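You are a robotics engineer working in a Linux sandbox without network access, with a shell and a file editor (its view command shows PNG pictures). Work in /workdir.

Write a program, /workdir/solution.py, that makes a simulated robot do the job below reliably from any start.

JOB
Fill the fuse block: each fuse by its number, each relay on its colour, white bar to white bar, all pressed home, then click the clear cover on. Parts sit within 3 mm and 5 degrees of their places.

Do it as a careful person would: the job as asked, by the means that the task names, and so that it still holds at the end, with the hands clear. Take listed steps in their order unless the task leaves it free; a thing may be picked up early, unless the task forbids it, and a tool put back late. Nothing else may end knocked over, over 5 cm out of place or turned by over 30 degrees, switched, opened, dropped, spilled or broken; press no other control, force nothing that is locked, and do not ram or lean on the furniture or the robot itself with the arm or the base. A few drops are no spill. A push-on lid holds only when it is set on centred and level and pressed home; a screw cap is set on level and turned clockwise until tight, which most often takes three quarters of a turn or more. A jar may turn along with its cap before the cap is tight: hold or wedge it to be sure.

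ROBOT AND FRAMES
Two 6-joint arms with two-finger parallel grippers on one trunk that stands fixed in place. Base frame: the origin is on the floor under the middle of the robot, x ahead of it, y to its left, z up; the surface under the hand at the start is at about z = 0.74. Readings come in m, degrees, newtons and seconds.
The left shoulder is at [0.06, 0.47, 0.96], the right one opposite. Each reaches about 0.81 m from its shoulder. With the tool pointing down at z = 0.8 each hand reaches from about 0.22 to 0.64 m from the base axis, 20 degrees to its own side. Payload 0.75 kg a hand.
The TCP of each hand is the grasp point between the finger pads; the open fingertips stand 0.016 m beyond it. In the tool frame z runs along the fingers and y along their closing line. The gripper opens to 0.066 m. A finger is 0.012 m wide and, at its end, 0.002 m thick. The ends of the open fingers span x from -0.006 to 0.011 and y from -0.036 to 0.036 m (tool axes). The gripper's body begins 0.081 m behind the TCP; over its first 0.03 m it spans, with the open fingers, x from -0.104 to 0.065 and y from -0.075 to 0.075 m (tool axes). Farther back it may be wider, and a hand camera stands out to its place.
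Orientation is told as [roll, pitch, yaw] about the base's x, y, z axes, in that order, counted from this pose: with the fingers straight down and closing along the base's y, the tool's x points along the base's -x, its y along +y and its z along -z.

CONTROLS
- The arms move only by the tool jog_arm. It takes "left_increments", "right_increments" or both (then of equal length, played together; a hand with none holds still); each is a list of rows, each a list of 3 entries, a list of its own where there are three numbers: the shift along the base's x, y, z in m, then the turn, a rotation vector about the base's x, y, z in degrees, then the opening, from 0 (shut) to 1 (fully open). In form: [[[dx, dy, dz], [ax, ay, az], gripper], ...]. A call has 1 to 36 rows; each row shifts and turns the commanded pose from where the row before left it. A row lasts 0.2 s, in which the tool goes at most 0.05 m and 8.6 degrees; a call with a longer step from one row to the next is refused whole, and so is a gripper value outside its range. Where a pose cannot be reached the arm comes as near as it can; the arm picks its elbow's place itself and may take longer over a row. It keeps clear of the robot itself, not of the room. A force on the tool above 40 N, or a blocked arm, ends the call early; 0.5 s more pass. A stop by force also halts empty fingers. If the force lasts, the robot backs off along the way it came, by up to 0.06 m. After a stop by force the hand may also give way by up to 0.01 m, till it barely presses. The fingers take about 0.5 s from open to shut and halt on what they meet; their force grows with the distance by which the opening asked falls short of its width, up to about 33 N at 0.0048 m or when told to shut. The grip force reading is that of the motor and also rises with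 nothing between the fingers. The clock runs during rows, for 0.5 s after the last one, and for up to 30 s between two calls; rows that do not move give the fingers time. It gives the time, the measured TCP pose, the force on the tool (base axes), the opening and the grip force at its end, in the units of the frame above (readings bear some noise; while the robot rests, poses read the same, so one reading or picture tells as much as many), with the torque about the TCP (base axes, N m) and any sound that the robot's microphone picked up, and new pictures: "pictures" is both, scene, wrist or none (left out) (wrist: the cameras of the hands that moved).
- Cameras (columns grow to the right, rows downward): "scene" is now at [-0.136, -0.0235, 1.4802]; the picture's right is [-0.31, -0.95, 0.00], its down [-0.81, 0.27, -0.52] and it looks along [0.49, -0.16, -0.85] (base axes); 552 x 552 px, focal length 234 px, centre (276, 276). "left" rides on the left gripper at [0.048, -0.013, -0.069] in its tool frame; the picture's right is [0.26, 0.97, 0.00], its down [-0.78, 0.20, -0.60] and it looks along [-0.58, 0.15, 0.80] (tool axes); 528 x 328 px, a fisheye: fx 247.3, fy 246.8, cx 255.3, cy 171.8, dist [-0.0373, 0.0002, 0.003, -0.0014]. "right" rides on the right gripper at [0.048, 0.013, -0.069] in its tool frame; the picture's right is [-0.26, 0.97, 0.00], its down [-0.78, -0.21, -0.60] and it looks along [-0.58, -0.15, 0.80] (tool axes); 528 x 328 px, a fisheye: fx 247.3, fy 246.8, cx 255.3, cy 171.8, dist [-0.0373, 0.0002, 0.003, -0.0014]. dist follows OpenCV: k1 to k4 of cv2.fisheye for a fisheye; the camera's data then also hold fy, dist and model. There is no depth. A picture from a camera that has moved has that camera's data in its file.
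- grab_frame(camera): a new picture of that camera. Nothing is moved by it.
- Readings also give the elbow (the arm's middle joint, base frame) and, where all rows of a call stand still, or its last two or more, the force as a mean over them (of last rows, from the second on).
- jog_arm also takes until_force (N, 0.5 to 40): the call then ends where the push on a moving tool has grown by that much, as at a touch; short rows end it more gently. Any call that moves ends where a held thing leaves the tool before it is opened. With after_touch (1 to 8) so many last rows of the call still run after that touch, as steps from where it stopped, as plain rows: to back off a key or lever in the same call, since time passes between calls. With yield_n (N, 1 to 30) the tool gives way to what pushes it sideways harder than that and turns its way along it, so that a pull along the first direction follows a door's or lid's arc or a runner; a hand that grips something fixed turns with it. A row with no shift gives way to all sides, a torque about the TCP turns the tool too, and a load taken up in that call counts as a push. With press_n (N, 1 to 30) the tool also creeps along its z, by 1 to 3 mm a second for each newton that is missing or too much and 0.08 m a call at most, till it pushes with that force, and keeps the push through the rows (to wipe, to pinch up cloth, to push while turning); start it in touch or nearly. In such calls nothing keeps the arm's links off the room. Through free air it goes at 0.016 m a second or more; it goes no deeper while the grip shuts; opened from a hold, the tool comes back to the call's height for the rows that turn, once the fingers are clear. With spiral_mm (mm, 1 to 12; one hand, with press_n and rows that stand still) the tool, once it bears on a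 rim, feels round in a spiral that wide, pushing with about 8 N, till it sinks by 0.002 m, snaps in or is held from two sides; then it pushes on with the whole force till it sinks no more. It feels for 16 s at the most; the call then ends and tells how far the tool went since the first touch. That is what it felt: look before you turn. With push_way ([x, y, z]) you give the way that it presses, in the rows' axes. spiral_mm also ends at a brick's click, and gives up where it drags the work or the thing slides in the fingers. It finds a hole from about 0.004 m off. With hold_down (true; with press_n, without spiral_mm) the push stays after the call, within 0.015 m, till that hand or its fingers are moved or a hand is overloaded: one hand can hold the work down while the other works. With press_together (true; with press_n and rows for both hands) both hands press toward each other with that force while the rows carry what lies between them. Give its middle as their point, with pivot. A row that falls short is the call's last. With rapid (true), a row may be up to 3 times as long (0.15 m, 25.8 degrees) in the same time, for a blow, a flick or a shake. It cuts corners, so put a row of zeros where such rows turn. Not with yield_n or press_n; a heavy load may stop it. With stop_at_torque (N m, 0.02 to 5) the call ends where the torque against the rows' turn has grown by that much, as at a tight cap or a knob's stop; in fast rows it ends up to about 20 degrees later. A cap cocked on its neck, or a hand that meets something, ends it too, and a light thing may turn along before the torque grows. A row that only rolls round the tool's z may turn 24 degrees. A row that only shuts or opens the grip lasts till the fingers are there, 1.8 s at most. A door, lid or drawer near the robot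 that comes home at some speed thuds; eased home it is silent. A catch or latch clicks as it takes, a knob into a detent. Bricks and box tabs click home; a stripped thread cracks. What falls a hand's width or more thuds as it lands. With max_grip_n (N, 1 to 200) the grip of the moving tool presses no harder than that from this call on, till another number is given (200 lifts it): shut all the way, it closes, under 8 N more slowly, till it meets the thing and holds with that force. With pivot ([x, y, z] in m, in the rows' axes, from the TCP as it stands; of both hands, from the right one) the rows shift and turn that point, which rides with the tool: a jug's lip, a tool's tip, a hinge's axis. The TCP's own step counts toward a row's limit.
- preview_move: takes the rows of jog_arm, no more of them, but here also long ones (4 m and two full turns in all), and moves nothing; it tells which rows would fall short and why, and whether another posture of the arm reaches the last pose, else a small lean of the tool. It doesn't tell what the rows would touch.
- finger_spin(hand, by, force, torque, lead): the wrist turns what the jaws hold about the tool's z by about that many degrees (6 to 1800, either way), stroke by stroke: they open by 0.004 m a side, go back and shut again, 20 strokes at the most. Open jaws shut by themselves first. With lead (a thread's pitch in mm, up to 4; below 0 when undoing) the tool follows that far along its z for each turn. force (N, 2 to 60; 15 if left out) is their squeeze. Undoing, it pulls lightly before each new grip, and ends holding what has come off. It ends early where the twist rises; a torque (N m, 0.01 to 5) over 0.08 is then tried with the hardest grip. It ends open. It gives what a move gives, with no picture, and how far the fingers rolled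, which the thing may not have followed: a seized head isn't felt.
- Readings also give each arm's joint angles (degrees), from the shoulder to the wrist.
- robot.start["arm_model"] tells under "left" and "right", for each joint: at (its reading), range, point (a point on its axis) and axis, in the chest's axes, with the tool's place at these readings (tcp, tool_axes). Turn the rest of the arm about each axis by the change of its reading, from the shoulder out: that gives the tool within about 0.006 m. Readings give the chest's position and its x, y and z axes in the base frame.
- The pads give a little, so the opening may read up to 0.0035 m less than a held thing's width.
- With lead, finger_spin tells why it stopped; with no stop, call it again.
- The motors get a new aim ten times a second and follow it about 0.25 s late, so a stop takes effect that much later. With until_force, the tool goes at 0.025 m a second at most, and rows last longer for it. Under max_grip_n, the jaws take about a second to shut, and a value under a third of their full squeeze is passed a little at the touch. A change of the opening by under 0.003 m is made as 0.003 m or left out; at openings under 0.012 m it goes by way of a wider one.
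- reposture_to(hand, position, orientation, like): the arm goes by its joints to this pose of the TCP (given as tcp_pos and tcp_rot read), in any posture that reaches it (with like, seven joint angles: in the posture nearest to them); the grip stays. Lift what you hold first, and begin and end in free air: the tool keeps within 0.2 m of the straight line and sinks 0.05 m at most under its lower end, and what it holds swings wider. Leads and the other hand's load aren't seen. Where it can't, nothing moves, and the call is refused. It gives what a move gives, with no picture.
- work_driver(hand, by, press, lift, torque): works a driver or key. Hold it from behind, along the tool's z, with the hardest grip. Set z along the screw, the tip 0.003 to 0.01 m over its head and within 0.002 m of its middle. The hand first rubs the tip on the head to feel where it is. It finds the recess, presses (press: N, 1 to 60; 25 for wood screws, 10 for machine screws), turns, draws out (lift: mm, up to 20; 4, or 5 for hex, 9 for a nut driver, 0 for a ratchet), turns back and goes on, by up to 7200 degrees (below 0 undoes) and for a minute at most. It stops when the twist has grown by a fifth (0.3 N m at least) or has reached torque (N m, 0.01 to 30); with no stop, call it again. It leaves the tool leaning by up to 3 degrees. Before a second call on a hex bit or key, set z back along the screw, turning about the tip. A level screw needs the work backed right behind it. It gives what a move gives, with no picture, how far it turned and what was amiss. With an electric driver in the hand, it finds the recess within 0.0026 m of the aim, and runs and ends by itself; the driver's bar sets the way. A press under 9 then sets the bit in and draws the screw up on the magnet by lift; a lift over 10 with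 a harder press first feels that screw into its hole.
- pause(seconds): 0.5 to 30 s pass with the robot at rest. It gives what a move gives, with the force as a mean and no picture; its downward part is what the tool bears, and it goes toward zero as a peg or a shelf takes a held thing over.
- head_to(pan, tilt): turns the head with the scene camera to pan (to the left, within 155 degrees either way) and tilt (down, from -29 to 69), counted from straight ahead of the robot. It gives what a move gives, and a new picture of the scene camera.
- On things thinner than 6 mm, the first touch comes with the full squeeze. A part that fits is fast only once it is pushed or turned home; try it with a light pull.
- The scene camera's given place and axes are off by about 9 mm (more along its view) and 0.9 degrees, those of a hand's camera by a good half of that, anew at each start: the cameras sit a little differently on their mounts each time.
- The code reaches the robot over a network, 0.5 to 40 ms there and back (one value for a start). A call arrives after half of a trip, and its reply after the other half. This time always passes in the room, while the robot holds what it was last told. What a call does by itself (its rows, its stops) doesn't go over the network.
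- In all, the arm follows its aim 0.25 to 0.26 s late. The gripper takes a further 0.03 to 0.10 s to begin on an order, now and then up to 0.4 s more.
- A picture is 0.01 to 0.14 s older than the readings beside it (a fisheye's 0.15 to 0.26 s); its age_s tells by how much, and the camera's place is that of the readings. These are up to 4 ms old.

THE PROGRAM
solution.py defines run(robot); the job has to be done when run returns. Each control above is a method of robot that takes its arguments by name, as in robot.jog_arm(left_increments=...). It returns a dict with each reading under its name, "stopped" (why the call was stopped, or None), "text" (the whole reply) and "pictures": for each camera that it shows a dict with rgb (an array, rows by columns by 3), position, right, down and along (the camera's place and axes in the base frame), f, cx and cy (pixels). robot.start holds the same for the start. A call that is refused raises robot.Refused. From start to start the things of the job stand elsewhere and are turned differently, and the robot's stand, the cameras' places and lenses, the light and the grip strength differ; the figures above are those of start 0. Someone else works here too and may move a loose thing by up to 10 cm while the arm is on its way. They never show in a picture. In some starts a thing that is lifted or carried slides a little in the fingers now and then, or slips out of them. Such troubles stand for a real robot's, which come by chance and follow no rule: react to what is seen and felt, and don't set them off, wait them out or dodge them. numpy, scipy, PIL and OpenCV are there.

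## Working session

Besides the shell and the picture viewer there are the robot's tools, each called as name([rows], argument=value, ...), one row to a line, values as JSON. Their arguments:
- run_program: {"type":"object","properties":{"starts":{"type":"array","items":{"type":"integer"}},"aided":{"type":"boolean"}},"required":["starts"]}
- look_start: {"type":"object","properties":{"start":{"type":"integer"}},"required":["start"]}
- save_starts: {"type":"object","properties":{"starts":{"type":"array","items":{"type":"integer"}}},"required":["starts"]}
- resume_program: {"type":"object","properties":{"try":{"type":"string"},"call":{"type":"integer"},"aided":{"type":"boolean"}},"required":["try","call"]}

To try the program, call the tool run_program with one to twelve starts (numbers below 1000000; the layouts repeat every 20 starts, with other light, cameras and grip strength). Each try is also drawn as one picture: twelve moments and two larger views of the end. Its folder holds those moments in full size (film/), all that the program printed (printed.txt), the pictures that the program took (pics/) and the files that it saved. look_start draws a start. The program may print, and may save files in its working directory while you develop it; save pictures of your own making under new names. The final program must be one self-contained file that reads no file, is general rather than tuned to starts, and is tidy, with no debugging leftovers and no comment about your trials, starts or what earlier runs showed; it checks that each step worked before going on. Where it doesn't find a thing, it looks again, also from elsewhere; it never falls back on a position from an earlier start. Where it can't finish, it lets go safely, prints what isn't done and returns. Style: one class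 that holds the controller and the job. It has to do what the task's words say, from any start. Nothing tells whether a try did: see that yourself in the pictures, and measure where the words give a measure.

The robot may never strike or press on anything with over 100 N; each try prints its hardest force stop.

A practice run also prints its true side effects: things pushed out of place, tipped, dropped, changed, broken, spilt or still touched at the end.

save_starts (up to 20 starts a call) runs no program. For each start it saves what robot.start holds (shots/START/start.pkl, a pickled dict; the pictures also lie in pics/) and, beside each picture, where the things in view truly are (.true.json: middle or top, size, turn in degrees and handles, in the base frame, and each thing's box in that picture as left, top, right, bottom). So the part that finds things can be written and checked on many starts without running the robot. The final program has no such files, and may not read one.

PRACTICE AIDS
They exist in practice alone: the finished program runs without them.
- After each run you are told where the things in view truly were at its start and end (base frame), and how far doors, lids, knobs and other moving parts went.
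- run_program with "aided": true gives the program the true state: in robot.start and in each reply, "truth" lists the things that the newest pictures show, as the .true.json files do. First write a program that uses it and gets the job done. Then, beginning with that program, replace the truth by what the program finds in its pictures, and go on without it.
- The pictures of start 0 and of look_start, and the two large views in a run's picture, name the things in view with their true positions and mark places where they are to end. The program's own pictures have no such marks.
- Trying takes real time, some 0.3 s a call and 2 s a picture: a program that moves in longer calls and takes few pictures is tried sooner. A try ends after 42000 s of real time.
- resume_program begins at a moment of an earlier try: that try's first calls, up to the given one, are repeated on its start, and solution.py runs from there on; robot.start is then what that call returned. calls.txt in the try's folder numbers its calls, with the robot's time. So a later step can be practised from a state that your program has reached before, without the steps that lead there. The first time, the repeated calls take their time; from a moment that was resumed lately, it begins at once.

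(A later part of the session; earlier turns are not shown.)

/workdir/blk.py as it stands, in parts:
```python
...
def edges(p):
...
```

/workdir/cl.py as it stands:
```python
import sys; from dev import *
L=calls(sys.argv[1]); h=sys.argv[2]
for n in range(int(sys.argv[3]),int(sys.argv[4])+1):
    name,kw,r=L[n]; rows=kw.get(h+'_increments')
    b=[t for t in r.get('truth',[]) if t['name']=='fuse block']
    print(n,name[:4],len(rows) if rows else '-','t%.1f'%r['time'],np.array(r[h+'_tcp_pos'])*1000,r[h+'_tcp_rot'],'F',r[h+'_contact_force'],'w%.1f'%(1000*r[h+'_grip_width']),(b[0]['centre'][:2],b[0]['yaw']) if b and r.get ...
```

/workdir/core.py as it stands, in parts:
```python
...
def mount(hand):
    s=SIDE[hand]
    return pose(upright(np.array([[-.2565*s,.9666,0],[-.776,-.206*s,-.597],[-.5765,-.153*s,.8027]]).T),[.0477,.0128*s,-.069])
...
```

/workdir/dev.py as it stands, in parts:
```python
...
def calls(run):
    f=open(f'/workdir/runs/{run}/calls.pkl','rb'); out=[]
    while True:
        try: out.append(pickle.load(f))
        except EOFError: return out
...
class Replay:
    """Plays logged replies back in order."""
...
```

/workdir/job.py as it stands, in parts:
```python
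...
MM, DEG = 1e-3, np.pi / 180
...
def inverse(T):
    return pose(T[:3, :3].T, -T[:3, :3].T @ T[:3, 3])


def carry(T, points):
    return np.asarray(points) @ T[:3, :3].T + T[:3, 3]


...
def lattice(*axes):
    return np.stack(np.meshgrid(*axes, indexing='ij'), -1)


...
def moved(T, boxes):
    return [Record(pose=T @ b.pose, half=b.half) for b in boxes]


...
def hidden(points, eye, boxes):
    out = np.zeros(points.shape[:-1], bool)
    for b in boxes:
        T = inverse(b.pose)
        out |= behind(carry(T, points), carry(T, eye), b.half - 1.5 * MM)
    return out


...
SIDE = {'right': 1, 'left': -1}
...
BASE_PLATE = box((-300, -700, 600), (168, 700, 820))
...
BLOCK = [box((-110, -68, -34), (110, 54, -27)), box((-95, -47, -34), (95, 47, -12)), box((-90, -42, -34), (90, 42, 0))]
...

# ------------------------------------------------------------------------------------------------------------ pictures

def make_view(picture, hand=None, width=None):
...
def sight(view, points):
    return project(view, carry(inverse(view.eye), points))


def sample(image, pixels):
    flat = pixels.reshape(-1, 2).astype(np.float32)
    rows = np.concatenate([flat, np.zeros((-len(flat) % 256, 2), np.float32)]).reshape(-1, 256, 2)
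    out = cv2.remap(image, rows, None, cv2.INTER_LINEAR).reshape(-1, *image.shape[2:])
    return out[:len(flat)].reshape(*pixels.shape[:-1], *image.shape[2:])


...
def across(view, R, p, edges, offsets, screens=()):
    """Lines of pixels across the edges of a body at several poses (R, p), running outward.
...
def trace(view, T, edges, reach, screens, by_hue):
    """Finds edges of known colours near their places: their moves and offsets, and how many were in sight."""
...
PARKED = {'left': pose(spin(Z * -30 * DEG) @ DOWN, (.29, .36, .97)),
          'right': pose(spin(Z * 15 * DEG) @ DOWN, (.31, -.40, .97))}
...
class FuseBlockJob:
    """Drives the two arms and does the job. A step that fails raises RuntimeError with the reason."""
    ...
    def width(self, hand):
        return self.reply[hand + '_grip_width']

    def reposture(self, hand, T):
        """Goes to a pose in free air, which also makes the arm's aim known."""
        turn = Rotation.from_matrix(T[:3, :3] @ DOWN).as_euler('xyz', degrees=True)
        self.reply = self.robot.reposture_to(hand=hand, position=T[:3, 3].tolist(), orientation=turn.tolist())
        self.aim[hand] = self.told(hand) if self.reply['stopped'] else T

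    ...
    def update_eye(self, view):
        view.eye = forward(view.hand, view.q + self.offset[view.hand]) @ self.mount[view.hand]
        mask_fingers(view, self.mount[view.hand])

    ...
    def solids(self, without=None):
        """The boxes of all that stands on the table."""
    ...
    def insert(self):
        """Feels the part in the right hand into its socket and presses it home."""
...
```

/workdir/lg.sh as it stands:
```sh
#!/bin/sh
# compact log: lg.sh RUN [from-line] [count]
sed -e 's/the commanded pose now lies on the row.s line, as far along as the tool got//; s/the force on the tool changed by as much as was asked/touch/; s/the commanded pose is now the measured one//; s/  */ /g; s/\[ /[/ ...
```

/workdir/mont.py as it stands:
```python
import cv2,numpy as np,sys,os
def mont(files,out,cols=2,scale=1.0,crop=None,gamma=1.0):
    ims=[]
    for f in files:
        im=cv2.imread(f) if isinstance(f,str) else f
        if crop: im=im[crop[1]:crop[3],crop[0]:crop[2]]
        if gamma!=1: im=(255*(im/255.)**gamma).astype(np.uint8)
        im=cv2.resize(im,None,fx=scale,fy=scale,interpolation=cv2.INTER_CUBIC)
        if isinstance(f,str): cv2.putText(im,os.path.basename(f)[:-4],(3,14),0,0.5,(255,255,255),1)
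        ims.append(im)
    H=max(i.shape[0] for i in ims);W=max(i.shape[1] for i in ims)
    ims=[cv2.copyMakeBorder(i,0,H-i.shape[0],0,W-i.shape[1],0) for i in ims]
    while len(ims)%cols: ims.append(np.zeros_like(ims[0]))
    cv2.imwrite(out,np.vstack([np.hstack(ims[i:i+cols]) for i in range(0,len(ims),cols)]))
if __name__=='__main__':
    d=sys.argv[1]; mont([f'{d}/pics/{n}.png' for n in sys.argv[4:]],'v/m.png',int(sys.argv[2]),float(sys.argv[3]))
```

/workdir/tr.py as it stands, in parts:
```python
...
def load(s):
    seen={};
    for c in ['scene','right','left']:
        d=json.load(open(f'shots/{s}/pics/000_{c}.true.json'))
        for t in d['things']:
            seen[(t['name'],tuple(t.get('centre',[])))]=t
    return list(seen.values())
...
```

run_program(starts=[60,67,73], aided=true)

```text
start 60: the program ran to its end; ended at 880 s after 472 calls; force stops 0; side effects: none; picture: runs/021_start60/film.png
truly, at the start (base frame, m): fuse block middle [0.336, -0.255, 0.769], turned -89.0 degrees; blue cube relay middle [0.374, 0.004, 0.772], turned -89.0 degrees; grey cube relay middle [0.451, -0.1, 0.754], turned -27.0 degrees; green cube relay middle [0.412, 0.136, 0.754], turned -30.0 degrees; brown cube relay middle [0.375, -0.046, 0.772], turned -179.0 degrees; thirty amp fuse middle [0.258, 0.123, 0.744], turned -95.0 degrees; twenty amp fuse middle [0.28, -0.037, 0.771], turned -89.0 degrees; fifty amp fuse middle [0.281, -0.068, 0.771], turned -89.0 degrees; sixty amp fuse middle [0.25, 0.193, 0.744], turned 113.0 degrees; twenty amp fuse middle [0.282, -0.099, 0.771], turned -89.0 degrees; forty amp fuse middle [0.28, -0.006, 0.771], turned -89.0 degrees; clear fuse cover middle [0.342, -0.503, 0.784], turned -99.0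 degrees; sponge middle [0.515, -0.01, 0.756]; spliced wire with shrink sleeve middle [0.522, -0.125, 0.743], turned -76.0 degrees; blue work board middle [0.332, -0.255, 0.753], turned -89.0 degrees; multimeter knob middle [0.541, -0.35, 0.776], turned to 0.0 degrees (shut 0.0, open 120.0)
truly, at the end (base frame, m): fuse block middle [0.336, -0.255, 0.769], turned -89.0 degrees; blue cube relay middle [0.364, -0.187, 0.794], turned -89.0 degrees; grey cube relay middle [0.451, -0.1, 0.754], turned -27.0 degrees; green cube relay middle [0.412, 0.136, 0.754], turned -30.0 degrees; brown cube relay middle [0.374, -0.046, 0.772], turned -179.0 degrees; thirty amp fuse middle [0.322, -0.18, 0.791], turned 91.0 degrees; twenty amp fuse middle [0.323, -0.21, 0.791], turned -89.0 degrees; fifty amp fuse middle [0.323, -0.24, 0.791], turned -89.0 degrees; sixty amp fuse middle [0.324, -0.27, 0.791], turned 91.0 degrees; twenty amp fuse middle [0.324, -0.3, 0.791], turned -89.0 degrees; forty amp fuse middle [0.325, -0.33, 0.791], turned -89.0 degrees; clear fuse cover middle [0.341, -0.503, 0.784], turned -99.0 degrees; sponge middle [0.515, -0.01, 0.756]; spliced wire with shrink sleeve middle [0.522, -0.125, 0.743], turned -76.0 degrees; lithium cell middle [0.555, -0.218, 0.749], turned 8.0 degrees; lithium cell middle [0.502, -0.25, 0.749], turned -78.0 degrees
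truly, parts that move: multimeter knob turns from 0 (shut) to 120 (open) degrees: 0 at the start, 0 to 0 on the way, 0 at the end
Setback: the fingers did not shut on the right thing
Setback: the fuse block is not where it was
Setback: the fuse block is not where it was
Setback: the fuse block is not where it was
Setback: the grey relay is not where it was
Setback: the fingers met something on their way
end t=880 calls 472 cpu 33

start 67: the program ran to its end; ended at 1505 s after 864 calls; force stops 0; side effects: none; picture: runs/021_start67/film.png
truly, at the start (base frame, m): fuse block middle [0.346, -0.125, 0.769], turned -91.0 degrees; blue cube relay middle [0.392, 0.133, 0.772], turned -91.0 degrees; grey cube relay middle [0.484, -0.024, 0.754], turned 8.0 degrees; green cube relay middle [0.463, 0.187, 0.759], turned 11.0 degrees; brown cube relay middle [0.391, 0.083, 0.772], turned 179.0 degrees; thirty amp fuse middle [0.298, 0.157, 0.771], turned -91.0 degrees; twenty amp fuse middle [0.297, 0.095, 0.771], turned -91.0 degrees; fifty amp fuse middle [0.297, 0.064, 0.771], turned -91.0 degrees; sixty amp fuse middle [0.337, 0.202, 0.756], turned -71.0 degrees; twenty amp fuse middle [0.296, 0.033, 0.771], turned -91.0 degrees; forty amp fuse middle [0.298, 0.126, 0.771], turned -91.0 degrees; clear fuse cover middle [0.339, -0.362, 0.784], turned -91.0 degrees; blue work board middle [0.342, -0.125, 0.753], turned -91.0 degrees; lithium cell middle [0.502, -0.15, 0.749], turned -78.0 degrees; spliced wire with shrink sleeve middle [0.522, -0.025, 0.743], turned -76.0 degrees; lithium cell middle [0.555, -0.118, 0.749], turned 8.0 degrees
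truly, at the end (base frame, m): fuse block middle [0.345, -0.126, 0.769], turned -91.0 degrees; blue cube relay middle [0.376, -0.059, 0.794], turned -91.0 degrees; grey cube relay middle [0.376, -0.103, 0.794], turned -91.0 degrees; green cube relay middle [0.375, -0.149, 0.794], turned -92.0 degrees; brown cube relay middle [0.374, -0.194, 0.794], turned -91.0 degrees; thirty amp fuse middle [0.334, -0.05, 0.791], turned -91.0 degrees; twenty amp fuse middle [0.334, -0.08, 0.791], turned -91.0 degrees; fifty amp fuse middle [0.333, -0.11, 0.791], turned -91.0 degrees; sixty amp fuse middle [0.333, -0.14, 0.791], turned 89.0 degrees; twenty amp fuse middle [0.332, -0.17, 0.791], turned -91.0 degrees; forty amp fuse middle [0.332, -0.2, 0.791], turned -91.0 degrees; clear fuse cover middle [0.353, -0.126, 0.804], turned -91.0 degrees; red test probe middle [0.5, -0.36, 0.745], turned -90.0 degrees; black test probe middle [0.524, -0.36, 0.745], turned -90.0 degrees; multimeter knob middle [0.541, -0.25, 0.776], turned to 0.0 degrees (shut 0.0, open 120.0); usb hub middle [0.515, 0.49, 0.749], turned -90.0 degrees
truly, parts that move: multimeter knob turns from 0 (shut) to 120 (open) degrees: 0 at the start, 0 to 0 on the way, 0 at the end
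Setback: the fingers met something on their way
Setback: the grey relay is not where it was
Setback: the grey relay is not where it was
Setback: the fingers met something on their way
Setback: the fuse block is not where it was
end t=1505 calls 864 cpu 48

start 73: the program ran to its end; ended at 1127 s after 605 calls; force stops 0; side effects: fb fuse is still touched; picture: runs/021_start73/film.png
truly, at the start (base frame, m): fuse block middle [0.43, -0.132, 0.769], turned -78.0 degrees; blue cube relay middle [0.442, 0.149, 0.772], turned -90.0 degrees; grey cube relay middle [0.524, 0.068, 0.754], turned -63.0 degrees; green cube relay middle [0.513, 0.238, 0.761], turned -22.0 degrees; brown cube relay middle [0.442, 0.1, 0.772], turned 180.0 degrees; thirty amp fuse middle [0.349, 0.173, 0.771], turned -90.0 degrees; twenty amp fuse middle [0.389, 0.101, 0.756], turned 76.0 degrees; fifty amp fuse middle [0.393, 0.031, 0.756], turned 64.0 degrees; sixty amp fuse middle [0.349, 0.204, 0.771], turned -90.0 degrees; twenty amp fuse middle [0.348, 0.049, 0.771], turned -90.0 degrees; forty amp fuse middle [0.348, 0.142, 0.771], turned -90.0 degrees; clear fuse cover middle [0.406, -0.396, 0.784], turned -81.0 degrees; sponge middle [0.565, 0.14, 0.756]; blue work board middle [0.395, -0.108, 0.753], turned -90.0 degrees; spliced wire with shrink sleeve middle [0.572, 0.025, 0.743], turned -76.0 degrees; scrap basin middle [0.695, 0.31, 0.791], turned -90.0 degrees
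truly, at the end (base frame, m): fuse block middle [0.43, -0.132, 0.769], turned -78.0 degrees; blue cube relay middle [0.442, 0.149, 0.772], turned -90.0 degrees; grey cube relay middle [0.524, 0.068, 0.754], turned -63.0 degrees; green cube relay middle [0.513, 0.238, 0.761], turned -22.0 degrees; brown cube relay middle [0.442, 0.099, 0.772], turned 180.0 degrees; thirty amp fuse middle [0.402, -0.062, 0.791], turned 102.0 degrees; twenty amp fuse middle [0.408, -0.091, 0.791], turned 102.0 degrees; fifty amp fuse middle [0.415, -0.12, 0.791], turned 102.0 degrees; sixty amp fuse middle [0.421, -0.15, 0.791], turned 102.0 degrees; twenty amp fuse middle [0.42, -0.183, 0.839], turned -77.0 degrees; forty amp fuse middle [0.348, 0.142, 0.771], turned -90.0 degrees; clear fuse cover middle [0.406, -0.396, 0.784], turned -81.0 degrees; blue work board middle [0.395, -0.108, 0.753], turned -90.0 degrees; multimeter knob middle [0.591, -0.2, 0.776], turned to 0.0 degrees (shut 0.0, open 120.0); lithium cell middle [0.552, -0.1, 0.749], turned -78.0 degrees; multimeter middle [0.605, -0.205, 0.754], turned -90.0 degrees
truly, parts that move: multimeter knob turns from 0 (shut) to 120 (open) degrees: 0 at the start, 0 to 0 on the way, 0 at the end
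Setback: the fuse block is not where it was
Setback: the fuse block is not where it was
Setback: the fuse block is not where it was
Setback: the fuse block is not where it was
Setback: the fuse block is not where it was
Setback: the fuse block is not where it was
end t=1127 calls 605 cpu 53
```

```bash
cd /workdir; for r in 021_start60 021_start67 021_start73; do echo == $r; ./lg.sh $r 1 999 | awk '/^insert/{printf "\n%s:",$2} /^ bear/{printf " %s%s>%s",$3,($4 ~ /^[0-9]/)?"c":"",(match($0,/\[[^]]*\]/)?substr($0,RSTART,RLENGTH):""); if($0~/CLICK/)printf "!"} /^!!/{printf " %s",substr($0,1,60)}' | cut -c1-330; echo; done
```

```text
== 021_start60

70: 6>[0.5 -0.2 10.] 11>[0.6 -0.1 6.9] 14>[0.7 -0.1 5.4] 18>[0.7 0.1 4.8] 23>[0.4 0.3 0.7]! 20>[0.4 0.3 0.6] 0>[0.3 0.4 0.8]
96: 6>[-0.1 0.4 9.8] 11>[0.5 0.4 6.3] 14>[0.7 0.2 3.5] 18>[0.5 0.5 -0.8]! 20>[0.5 0.4 -1.1] 0>[0.6 0.5 -1.]
123: 6>[-1.1 -0.9 11.6] 11>[-1.1 -0.9 11.5] 6c>[-0.8 -0.3 11.5] 11>[-0.8 -0.2 11.5] 6c>[1.3 -0.2 8.8] 11>[1.2 0.1 6.3] 14>[1.4 -0.1 4.4] 18>[1.2 0. 2.9] 23>[1.4 0.1 -1.]! 20>[1.4 0.1 -1.1] 0>[1.4 0.1 -0.9] !! 164 RuntimeError('the fingers did not shut on the right t
206: !! 210 RuntimeError('the fuse block is not where it was')
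246: 6>[0.4 1. 10.3] 11>[0.4 1. 7.2] 14>[0.4 0.9 5.1] 18>[0.4 0.9 1.2]! 20>[0.4 0.9 0.8] 0>[0.3 0.9 1.]
274: !! 276 RuntimeError('the fuse block is not where it was')
312: 6>[0.6 0.3 9.4] 11>[0.8 0.3 7.6] 14>[1.1 0.3 4.8] 18>[0.9 0.2 3.5] 23>[0.9 0.2 2.7] 28>[0.8 0.3 -0.9]! 20>[0.8 0.3 -1.4] 0>[0.8 0.4 -1.3]
347: !! 351 RuntimeError('the fuse block is not where it was')
387: 6>[-0.9 -0.3 11.3] 11>[-0.9 -0.6 11.2] 6c>[-1.1 -0.9 11.2] 11>[-1.2 -0.8 11.2] 6c>[-0.8 0.1 11.3] 11>[-0.7 -0.1 11.] 6c>[0.9 -0. 9.2] 11>[1.1 0.1 7.8] 14>[0.8 -0.1 6.2] 18>[1. 0.2 3.9] 23>[1.2 0.1 0.8] 28>[1.1 0.2 -1.4]! 20>[1.2 0.2 -1.4] 0>[1.2 0.3 -1.2]
420: 6>[0.2 -1.1 9.2] 11>[0.2 -1.1 9.2] 6c>[0.1 -1.4 9.1] 11>[0.1 -1.5 9.1] 6c>[1.1 0.5 5.9] 14>[0.9 0.5 3.5] 18>[1.1 0.3 2.1] 23>[0.9 0.7 -1.4]! 20>[1. 0.7 -1.8] 0>[0.9 0.7 -1.6] !! 452 RuntimeError('the grey relay is not where it was') !! 469 RuntimeError('the fingers met something on their way'

== 021_start67

92: 6>[-0.2 -0.3 7.1] 14>[-0.3 -0.2 0.]! 20>[-0.3 1.1 -1.3] 0>[-0.5 1.1 -1.1]
167: 6>[-0.6 -0.1 9.2] 11>[-0.2 -0.3 5.] 14>[-0.2 0.1 3.8] 18>[-0.2 -0. 3.2] 23>[-0.5 0. -1.5]! 20>[-0.4 0.2 -1.4] 0>[-0.6 0.1 -1.4]
199: 6>[-2.1 -2. 15.4] 11>[-3.3 -3.4 11.4] 6c>[-0.6 -0.4 9.6] 11>[-0.5 -0.5 8.8] 6c>[-0.6 -0.9 6.5] 14>[-0.4 -0.9 4.9] 18>[-0.5 -1.1 3.3] 23>[-0.7 -1.1 -1.2]! 20>[-0.7 -1.1 -1.2] 0>[-0.8 -1. -1.1]
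290: 6>[-3.1 -3.1 12.1] 11>[-3.2 -2.6 11.5] 6c>[-0.8 -0. 9.6] 11>[-0.5 -0. 8.8] 6c>[-0.4 -0.7 6.] 14>[-0.8 -0.6 4.8] 18>[-0.6 -0.7 3.7] 23>[-0.6 -0.8 3.2] 28>[-0.5 -0.9 -0.9]! 20>[-0.5 -0.8 -0.9] 0>[-0.7 -0.8 -0.7] !! 325 RuntimeError('the fingers met something on their way'
349: 6>[-0.4 -0.1 9.4] 11>[0. -0. 7.] 14>[0.2 -0.3 4.2] 18>[0.1 -0.2 3.4] 23>[0.1 -0.1 2.8] 28>[0.1 -0.1 -1.3]! 20>[0.1 -0. -1.3] 0>[-0.1 0.2 -1.1]
427: 6>[-0. -0.6 8.2] 11>[-0. -0.8 4.6] 14>[-0. -0.6 1.] 18>[0. -0.6 -1.2]! 20>[0. -0.1 -1.3] 0>[-0.2 0. -1.2]
503: 6>[-0.4 -0.4 6.5] 14>[-0.4 -0.4 3.6] 18>[-0.5 -0.3 -0.4]! 20>[-0.4 -0.3 -0.5] 0>[-0.4 -0.3 -0.3] !! 528 RuntimeError('the grey relay is not where it was') !! 542 RuntimeError('the grey relay is not where it was')
574: 6>[0.2 1.8 10.7] 11>[-0.2 2.1 10.1] 6c>[-1.3 -0.5 5.6] 14>[-1.2 -0.5 4.1] 18>[-1.2 -0.5 3.4] 23>[-1.2 -0.5 2.5] 28>[-1. -0.3 -1.]! 20>[-1. -0.2 -1.1] 0>[-1.2 -0.2 -1.]
655: 6>[-0.3 -0.3 7.7] 11>[-0.4 -0.1 5.1] 14>[-0.3 -0.1 3.8] 18>[-0.5 -0.1 3.3] 23>[-0.3 0. 1.1] 28>[-0.3 0. -0.8]! 20>[-0.3 0. -0.8] 0>[-0.4 0.1 -0.6] !! 692 RuntimeError('the fingers met something on their way'
758: !! 763 RuntimeError('the fuse block is not where it was')
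799: 6>[-0.5 -0.2 6.9] 14>[0. -0.4 3.8] 18>[-0. -0.5 1.1] 23>[0. -0.5 -0.4]! 20>[0.1 -0.5 -0.4] 0>[-0.1 -0.5 -0.3] 6>[-0.6 -1.9 6.6] 14>[0.5 -1.1 -0.5]! 20>[0.7 -1. -0.7] 0>[0.6 -1. -0.5]

== 021_start73

84: 6>[0. 0.2 8.8] 11>[0.1 0.3 3.5] 14>[-0. 1. -0.9]! 20>[-0.2 1.5 -1.3] 0>[-0.4 1.5 -1.1]
168: 6>[-0.1 -0. 9.3] 11>[-0.3 0. 4.6] 14>[-0.2 -0.1 0.8] 18>[0. -0.2 -0.7]! 20>[0.1 0.4 -1.] 0>[-0.1 0.4 -0.8]
251: 6>[0.3 0.4 8.4] 11>[0.2 0.4 4.8] 14>[0.3 0.4 3.2] 18>[0. 0.4 -1.1]! 20>[0. 0.8 -1.4] 0>[-0.2 0.9 -1.2]
328: 6>[-0.2 -0.2 8.1] 14>[-0.1 -0.4 4.1] 18>[-0.1 -0.1 2.7] 23>[0.1 0.2 -1.4]! 20>[0. 0.2 -1.4] 0>[-0.1 0.2 -1.2]
404: !! 406 RuntimeError('the fuse block is not where it was')
442: !! 445 RuntimeError('the fuse block is not where it was')
482: !! 485 RuntimeError('the fuse block is not where it was')
521: !! 524 RuntimeError('the fuse block is not where it was')
560: !! 563 RuntimeError('the fuse block is not where it was')
599: !! 602 RuntimeError('the fuse block is not where it was')
```

```bash
cd /workdir && ./lg.sh 021_start60 1 999 | grep -B4 '^!!' | cut -c1-170 | head -44; echo; ./lg.sh 021_start67 1 999 | grep -B4 '^!!' | cut -c1-170 | head -30;  ./lg.sh 021_start67 1 999 | tail -28
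```

```text
 plan blue fuse [261. 186. 744.] sc 1.14 lead 0.49 err [8.3 -1. 0.] tilt 90/88 l direct c3.9 lean0 sz29+9 roll0 bite7
pick 151 t=274 blue fuse
 refit 153 pick sc 0.85 [0.1 -0.1 0.6] [0.7 0. 0.] err [8.5 -1.6 -0.1] tilt 90/88
 take 164 [1.1 0.2 -51.] [0.1 -0. -0.1] w 38.1 F [-0.3 -1. -5.4]
!! 164 RuntimeError('the fingers did not shut on the right thing')
--
insert 206 t=371
 refit 208 hold sc 0.40 [-0.1 2.7 1.6] [-0.2 -0. -0.] err [4.4 -1.6 2.6] tilt 0/3
 block [0.1 0. 0.] [0. 0. 0.3]
 refit 210 hold sc 0.46 [-0.1 -2.4 -1.2] [-5.6 0. -0.] err [1.1 -1.8 1.5] tilt 6/3
!! 210 RuntimeError('the fuse block is not where it was')
--
 take 272 [0.6 0.2 1.2] [-0.1 0. 0.] w 7.0 F [0.8 0.8 2.9]
 refit 274 hold sc 0.62 [-0.1 0.2 -0.2] [0.4 0. -0.] err [3.3 -2. -0.9] tilt 0/1
insert 274 t=498
 refit 276 hold sc 0.53 [-0. -0. -0.2] [-0.3 0. -0.] err [1.8 -2.9 -0.9] tilt 0/1
!! 276 RuntimeError('the fuse block is not where it was')
--
insert 347 t=629
 refit 349 hold sc 0.57 [-0. 0.1 -0.2] [-0.6 -0. -0.] err [1.7 -3.2 -0.5] tilt 1/1
 block [0.2 -0. 0.] [0. 0. 0.1]
 refit 351 hold sc 0.56 [0.1 -0.1 0.] [-0.2 0. 0.] err [2.3 -3.1 -1.3] tilt 1/1
!! 351 RuntimeError('the fuse block is not where it was')
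--
inspect 444 t=824 grey relay
 plan grey relay [451. -101. 754.] sc 0.71 lead 0.13 err [3.2 -5.8 0.1] tilt 90/90 r LAY c8.4 lean20 sz28+9 roll0 bite14
pick 450 t=837 grey relay
 refit 452 pick sc 0.43 [-0. 0.1 -0.2] [0.6 0.2 -0.1] err [3.5 -5.9 0.] tilt 90/90
!! 452 RuntimeError('the grey relay is not where it was')
--
pick 461 t=861 grey relay
 refit 463 pick sc 0.47 [-0.1 0. 0.2] [-1.7 -0.1 -0.] err [3.2 -5.9 0.] tilt 90/90
 [468] stopped in row 1 (right hand): touch; 
 take 469 [-7.3 6.1 -63.] [-1.2 0.7 0.9] w 36.7 F [0.1 -0.9 -5.8]
!! 469 RuntimeError('the fingers met something on their way')

pick 314 t=560 yellow fuse
 refit 316 pick sc 0.67 [-0.2 0.8 0.2] [0.1 -1. -0.6] err [-0.2 -1.3 -0.7] tilt 1/0
 [324] stopped in row 2 (right hand): touch; 
 take 325 [0.1 -4. -57.8] [1.8 0.4 -0.9] w 15.8 F [7.6 16.8 -2.2]
!! 325 RuntimeError('the fingers met something on their way')
--
inspect 518 t=888 grey relay
 plan grey relay [485. -30. 754.] sc 1.16 lead 0.47 err [-0. -0.5 0.2] tilt 90/90 l LAY c10.9 lean25 sz28+9 roll0 bite15
pick 524 t=900 grey relay
 refit 528 pick sc 0.43 [-0. -0.1 -0.7] [-0.1 -1.1 0.] err [-0. 0.2 0.1] tilt 90/90
!! 528 RuntimeError('the grey relay is not where it was')
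inspect 531 t=913 grey relay
 plan grey relay [485. -30. 754.] sc 1.17 lead 0.45 err [-0.1 -0.5 0.1] tilt 90/90 l LAY c11.0 lean25 sz28+9 roll0 bite15
pick 539 t=930 grey relay
 refit 542 pick sc 0.06 [-0.1 -0. -0.7] [-0. 0.2 -0.] err [-24.3 48.2 0.1] tilt 90/90
!! 542 RuntimeError('the grey relay is not where it was')
--
pick 684 t=1178 grey relay
 refit 686 pick sc 0.72 [-0.5 -0.1 0.6] [0.3 1. -0.] err [-0.4 -1. 0.] tilt 90/90
 [691] stopped in row 3 (right hand): touch; 
 take 692 [-7.5 -3.2 -64.7] [1.1 -0.5 -0.7] w 36.7 F [14.7 10.8 -2.7]
!! 692 RuntimeError('the fingers met something on their way')
--
 bars [7. -43. -33. -14.]
 refit 761 hold sc 0.46 [0.4 0. -0.7] [0.1 1. -0.] err [0. -1.1 -2.] tilt 2/2
 block [-0. -0. 0.] [0. 0. -0.2]
 refit 763 hold sc 0.28 [0. 0. -0.] [0. 0.3 -0.1] err [0.6 -1.1 -2.6] tilt 2/1
!! 763 RuntimeError('the fuse block is not where it was')
 block [-0.2 -0.2 -0.] [0. -0. 0.2]
 bear 813 6 [-0.5 -0.2 6.9] [-0. 0.1 0.] F [3. 4. 7.] 
 bear 814 14 [0. -0.4 3.8] [0. 0. 0.] F [4. 4. 18.] 
 bear 815 18 [-0. -0.5 1.1] [0.1 -0.2 0.1] F [3. 4. 21.] 
 bear 816 23 [0. -0.5 -0.4] [0.1 -0.2 0.1] F [0. 1. 28.] CLICK
 bear 817 20 [0.1 -0.5 -0.4] [0. -0.1 0.1] F [-5. -6. 25.] 
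 bear 818 0 [-0.1 -0.5 -0.3] [0. 0. -0.] F [-3. -4. 5.] 
check_seats 820 t=1423
 refit 828 check_seats sc 0.64 [-0.3 0. 0.1] [-0.1 -0. 0.7] err [0.9 -1. -0.4] tilt 0/0
 refit 828 check_seats sc 0.67 [0.2 -0.1 0.8] [0.4 -1.4 -0.1] err [0.6 -1.5 0.3] tilt 1/0
 refit 828 check_seats sc 0.69 [-0.1 -0.3 0.7] [0.9 0.4 0.] err [1.2 -1.1 0.2] tilt 1/0
 refit 828 check_seats sc 0.65 [-0.2 -0.3 0.7] [0. 0.7 0.3] err [0.8 -0.9 0.1] tilt 1/0
 refit 828 check_seats sc 0.63 [0.2 -0.6 0.1] [-0.8 -1.5 -1.2] err [1.1 -1.6 -0.4] tilt 2/0
 refit 828 check_seats sc 0.56 [0.2 -0.5 0.1] [0.4 -1.8 0.7] err [1. -1.6 -0.4] tilt 2/0
 refit 828 check_seats sc 0.57 [0.5 0.5 0.7] [-2.3 0.6 -0.2] err [0.8 -0.5 -0.7] tilt 2/1
 refit 828 check_seats sc 0.58 [-0.4 -0.1 0.9] [-1.8 -0.8 0.3] err [-0.1 -0.8 -0.5] tilt 2/2
 refit 828 check_seats sc 0.55 [0.5 -0.4 1.2] [-2.1 0.7 -1.2] err [0.1 -0.6 -0.2] tilt 2/1
 refit 828 check_seats sc 0.55 [0.8 -0.5 0.8] [-1. 1.8 0.3] err [0.6 -0.8 -0.6] tilt 2/1
close_cover 828 t=1444
 cover 836 sc 0.59 [-0.5 0.3 -0.8] [-0.1 0.1 -0.1] err [1.6 -1.7 -0.9] yaw -90.8/-91.0
 cover 838 sc 0.42 [-0.1 0.6 -0.1] [-0. 0. -0.4] err [2.1 -1.6 -1.1] yaw -91.2/-91.0
 take 844 [-0.4 1.7 0.7] [-0.2 -0.1 -0.1] w 13.2 F [3.1 2.4 5.3]
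 cover 846 sc 0.53 [-1.5 -0. -1.1] [0.1 -0.6 -0.1] err [0.9 0.4 -2.] yaw -90.3/-90.0
 bear 854 6 [-0.6 -1.9 6.6] [-0.1 0.1 -0.1] F [1. 1. 3.] 
 bear 855 14 [0.5 -1.1 -0.5] [-0.1 -0.1 0.] F [5. 4. 10.] CLICK
 bear 856 20 [0.7 -1. -0.7] [-0.1 -0.2 0.] F [4. 4. 26.] 
 bear 857 0 [0.6 -1. -0.5] [-0.1 -0.1 0.] F [-0. 1. 7.] 
 cover 863 sc 0.59 [0.3 1. -1.1] [-0.6 0.3 -0.2] err [1.1 -0.6 -1.2] yaw -90.7/-91.0
```

```bash
cd /workdir && python3 cl.py 021_start60 left 157 164; cat > /tmp/a.py <<'E'
import sys,pickle,glob; sys.path.insert(0,'/workdir')
import job as J,trial
from job import *
from mont import mont
ims=[]
for run,n in (('021_start60',210),('021_start60',276),('021_start60',351),('021_start67',763),('021_start73',406),('021_start67',761)):
    st=max(f for f in glob.glob(f'runs/{run}/st_*.pkl') if int(f[-8:-4])<n); s=pickle.load(open(st,'rb'))
    (v,),part,T,axis,sp,scr=pickle.load(open(f'runs/{run}/crops/%04d.pkl'%n,'rb'))
    h=s.held['right']; boxes=moved(v.eye@inverse(s.mount['right'])@h.hold,h.boxes); screens=[BASE_PLATE]+s.solids()[2:]+boxes
    mv,off,cnt=trace(v,s.place['block'],s.edges['block'],2,screens,False); print(run,n,cnt,len(off),(abs(off)<1.2).sum())
    L=across(v,s.place['block'][None,:3,:3],s.place['block'][None,:3,3],s.edges['block'],np.zeros(1),screens)
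    im=(255*(v.rgb[...,::-1]/255.)**.7).astype(np.uint8).copy()
    for u,ok in zip(L.pixels[0,:,0],L.seen[0,:,0]):
        if ok: cv2.circle(im,(int(round(u[0])),int(round(u[1]))),0,(255,0,255),-1)
    ims.append(im[:250])
mont(ims,'v/m.png',3,.95)
E
python3 /tmp/a.py
```

```text
157 jog_ 1 t281.6 [254.8 202.6 765.3] [1.6, -3.3, 117.9] F [3.7, -7.0, -4.0] w37.8 
158 jog_ 1 t282.3 [254.5 203.2 764.9] [1.6, -3.3, 117.9] F [3.9, -7.4, -5.3] w37.8 
159 jog_ 1 t283.1 [253.7 202.  766.6] [1.5, -3.1, 117.6] F [-0.7, 1.9, -4.8] w37.8 
160 jog_ 1 t283.8 [256.1 201.8 767.4] [1.7, -2.9, 118.1] F [-1.8, 1.8, -5.8] w37.8 
161 jog_ 5 t285.6 [255.2 203.8 755.8] [1.4, -3.0, 118.2] F [1.9, -2.1, 3.6] w37.8 
162 jog_ 1 t286.5 [255.5 204.3 755.7] [1.3, -3.1, 118.0] F [0.0, 2.0, 6.0] w0.0 
163 jog_ 1 t287.4 [252.3 202.9 755.7] [1.4, -3.3, 117.8] F [-0.8, 1.8, 7.2] w37.2 
164 jog_ 6 t289.2 [254.6 200.8 806.3] [1.6, -3.2, 117.8] F [-0.3, -1.0, -5.4] w38.1 
021_start60 210 156 52 49
021_start60 276 220 75 64
021_start60 351 151 55 49
021_start67 763 178 68 61
021_start73 406 167 51 50
021_start67 761 205 89 84
```

View /workdir/v/m.png

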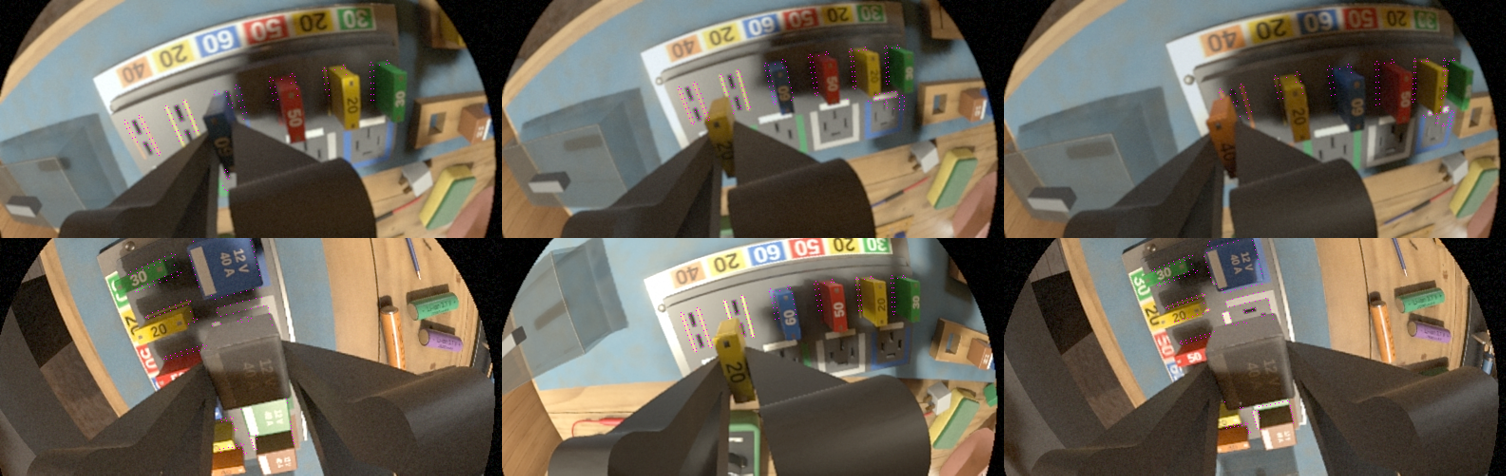

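```bash
cd /workdir && cat > /tmp/a.py <<'E'
import sys,pickle,glob; sys.path.insert(0,'/workdir')
import job as J
from job import *
from dev import *
from mont import mont
import sv
s,V=sv.survey('021_start67'); B=s.place['block']; V=[v for v in V if v.hand=='right']
def strip(v,z):
    P=carry(B,lattice(np.arange(-115,115,.25),np.arange(-80,-35,.25),[z])[:,:,0]*MM); px=sight(v,P); return sample(v.rgb,px).astype(float),sample(v.clear,px)*~hidden(P,v.eye[:3,3],moved(B,BLOCK[1:]))
best=[]
for z in np.arange(-34,-20,1.):
    S=[strip(v,z) for v in V[:4]]; I=np.array([np.log(a+15)-np.log(a+15).mean(-1,keepdims=True) for a,_ in S]); W=np.array([w for _,w in S])[...,None]*1.
    m=(I*W).sum(0)/(W.sum(0)+1e-6); best.append((round(((I-m)**2*W).sum()/W.sum()*1e3,2),z))
print(best); z=min(best)[1]
ims=[(a*w[...,None]).transpose(1,0,2)[::-1,:,::-1].astype(np.uint8).copy() for a,w in [strip(v,z) for v in V[:4]]]
for im in ims:
    for x in range(-110,111,10): cv2.line(im,(int((x+115)*4),0),(int((x+115)*4),12 if x%50==0 else 5),(0,255,255))
    for y in range(-80,-35,5): cv2.line(im,(0,179-int((y+80)*4)),(12 if y%10==0 else 5,179-int((y+80)*4)),(0,255,255))
mont(ims,'v/m.png',1)
E
cat > sv.py <<'E'
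from job import *
from dev import *
def survey(run):
    s=FuseBlockJob(Replay(run)); V=[]
    for h in SIDE: s.reposture(h,PARKED[h])
    # views straight from the log, up to the end of the first survey
    import glob,pickle,trial
    st=sorted(glob.glob(f'/workdir/runs/{run}/st_*.pkl'))[1]; s=pickle.load(open(st,'rb')); L=calls(run)[:int(st[-8:-4])+1]
    for k,(n,kw,r) in enumerate(L):
        for h in SIDE:
            if n=='jog_arm' and h in r.get('pictures',{}) and not (k+1<len(L) and L[k+1][1].get('pictures')):
                v=make_view(r['pictures'][h],h,r[h+'_grip_width']); s.update_eye(v); V.append(v)
    return s,V
E
python3 /tmp/a.py
```

```text
[(np.float64(16.45), np.float64(-34.0)), (np.float64(14.98), np.float64(-33.0)), (np.float64(13.21), np.float64(-32.0)), (np.float64(11.34), np.float64(-31.0)), (np.float64(9.33), np.float64(-30.0)), (np.float64(7.22), np.float64(-29.0)), (np.float64(5.4), np.float64(-28.0)), (np.float64(4.04), np.float64(-27.0)), (np.float64(3.26), np.float64(-26.0)), (np.float64(3.55), np.float64(-25.0)), (np.float64(4.54), np.float64(-24.0)), (np.float64(6.09), np.float64(-23.0)), (np.float64(7.76), np.float64(-22.0)), (np.float64(9.25), np.float64(-21.0))]
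```

View /workdir/v/m.png

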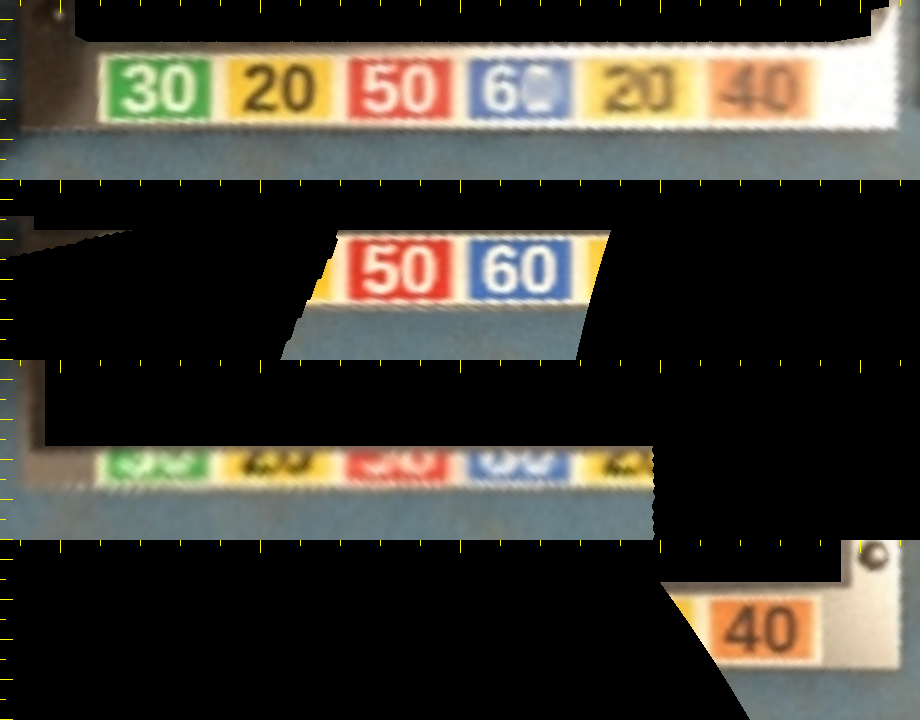

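```bash
cd /workdir && ls && wc -l src/*.py
```

```text
__pycache__
alltruth.txt
an1.py
an2.py
an3.py
an4.py
arm.py
blk.py
build.sh
cl.py
core.py
crops.py
data.py
dev.py
exp_ins1.py
fitarm.py
fitblk.py
fitboard.py
fitfing.py
geo.py
job.py
kin.py
lg.sh
mont.py
obs.pkl
obs2.pkl
parts.py
pics
plot.py
rackgeo.py
runs
see.py
shots
show.py
solution.py
src
start0
stiff.py
sv.py
t_cal.py
t_col.py
t_col2.py
t_cov.py
t_crop.py
t_false.py
t_find.py
t_fit.py
t_or.py
t_or2.py
t_pin.py
t_plan.py
t_post.py
t_show.py
t_top.py
tr.py
trial.py
v
  215 src/1_geometry.py
   78 src/2_things.py
  230 src/3_vision.py
  237 src/4_parts.py
  334 src/5_control.py
  407 src/6_job.py
    4 src/7_end.py
 1505 total
```

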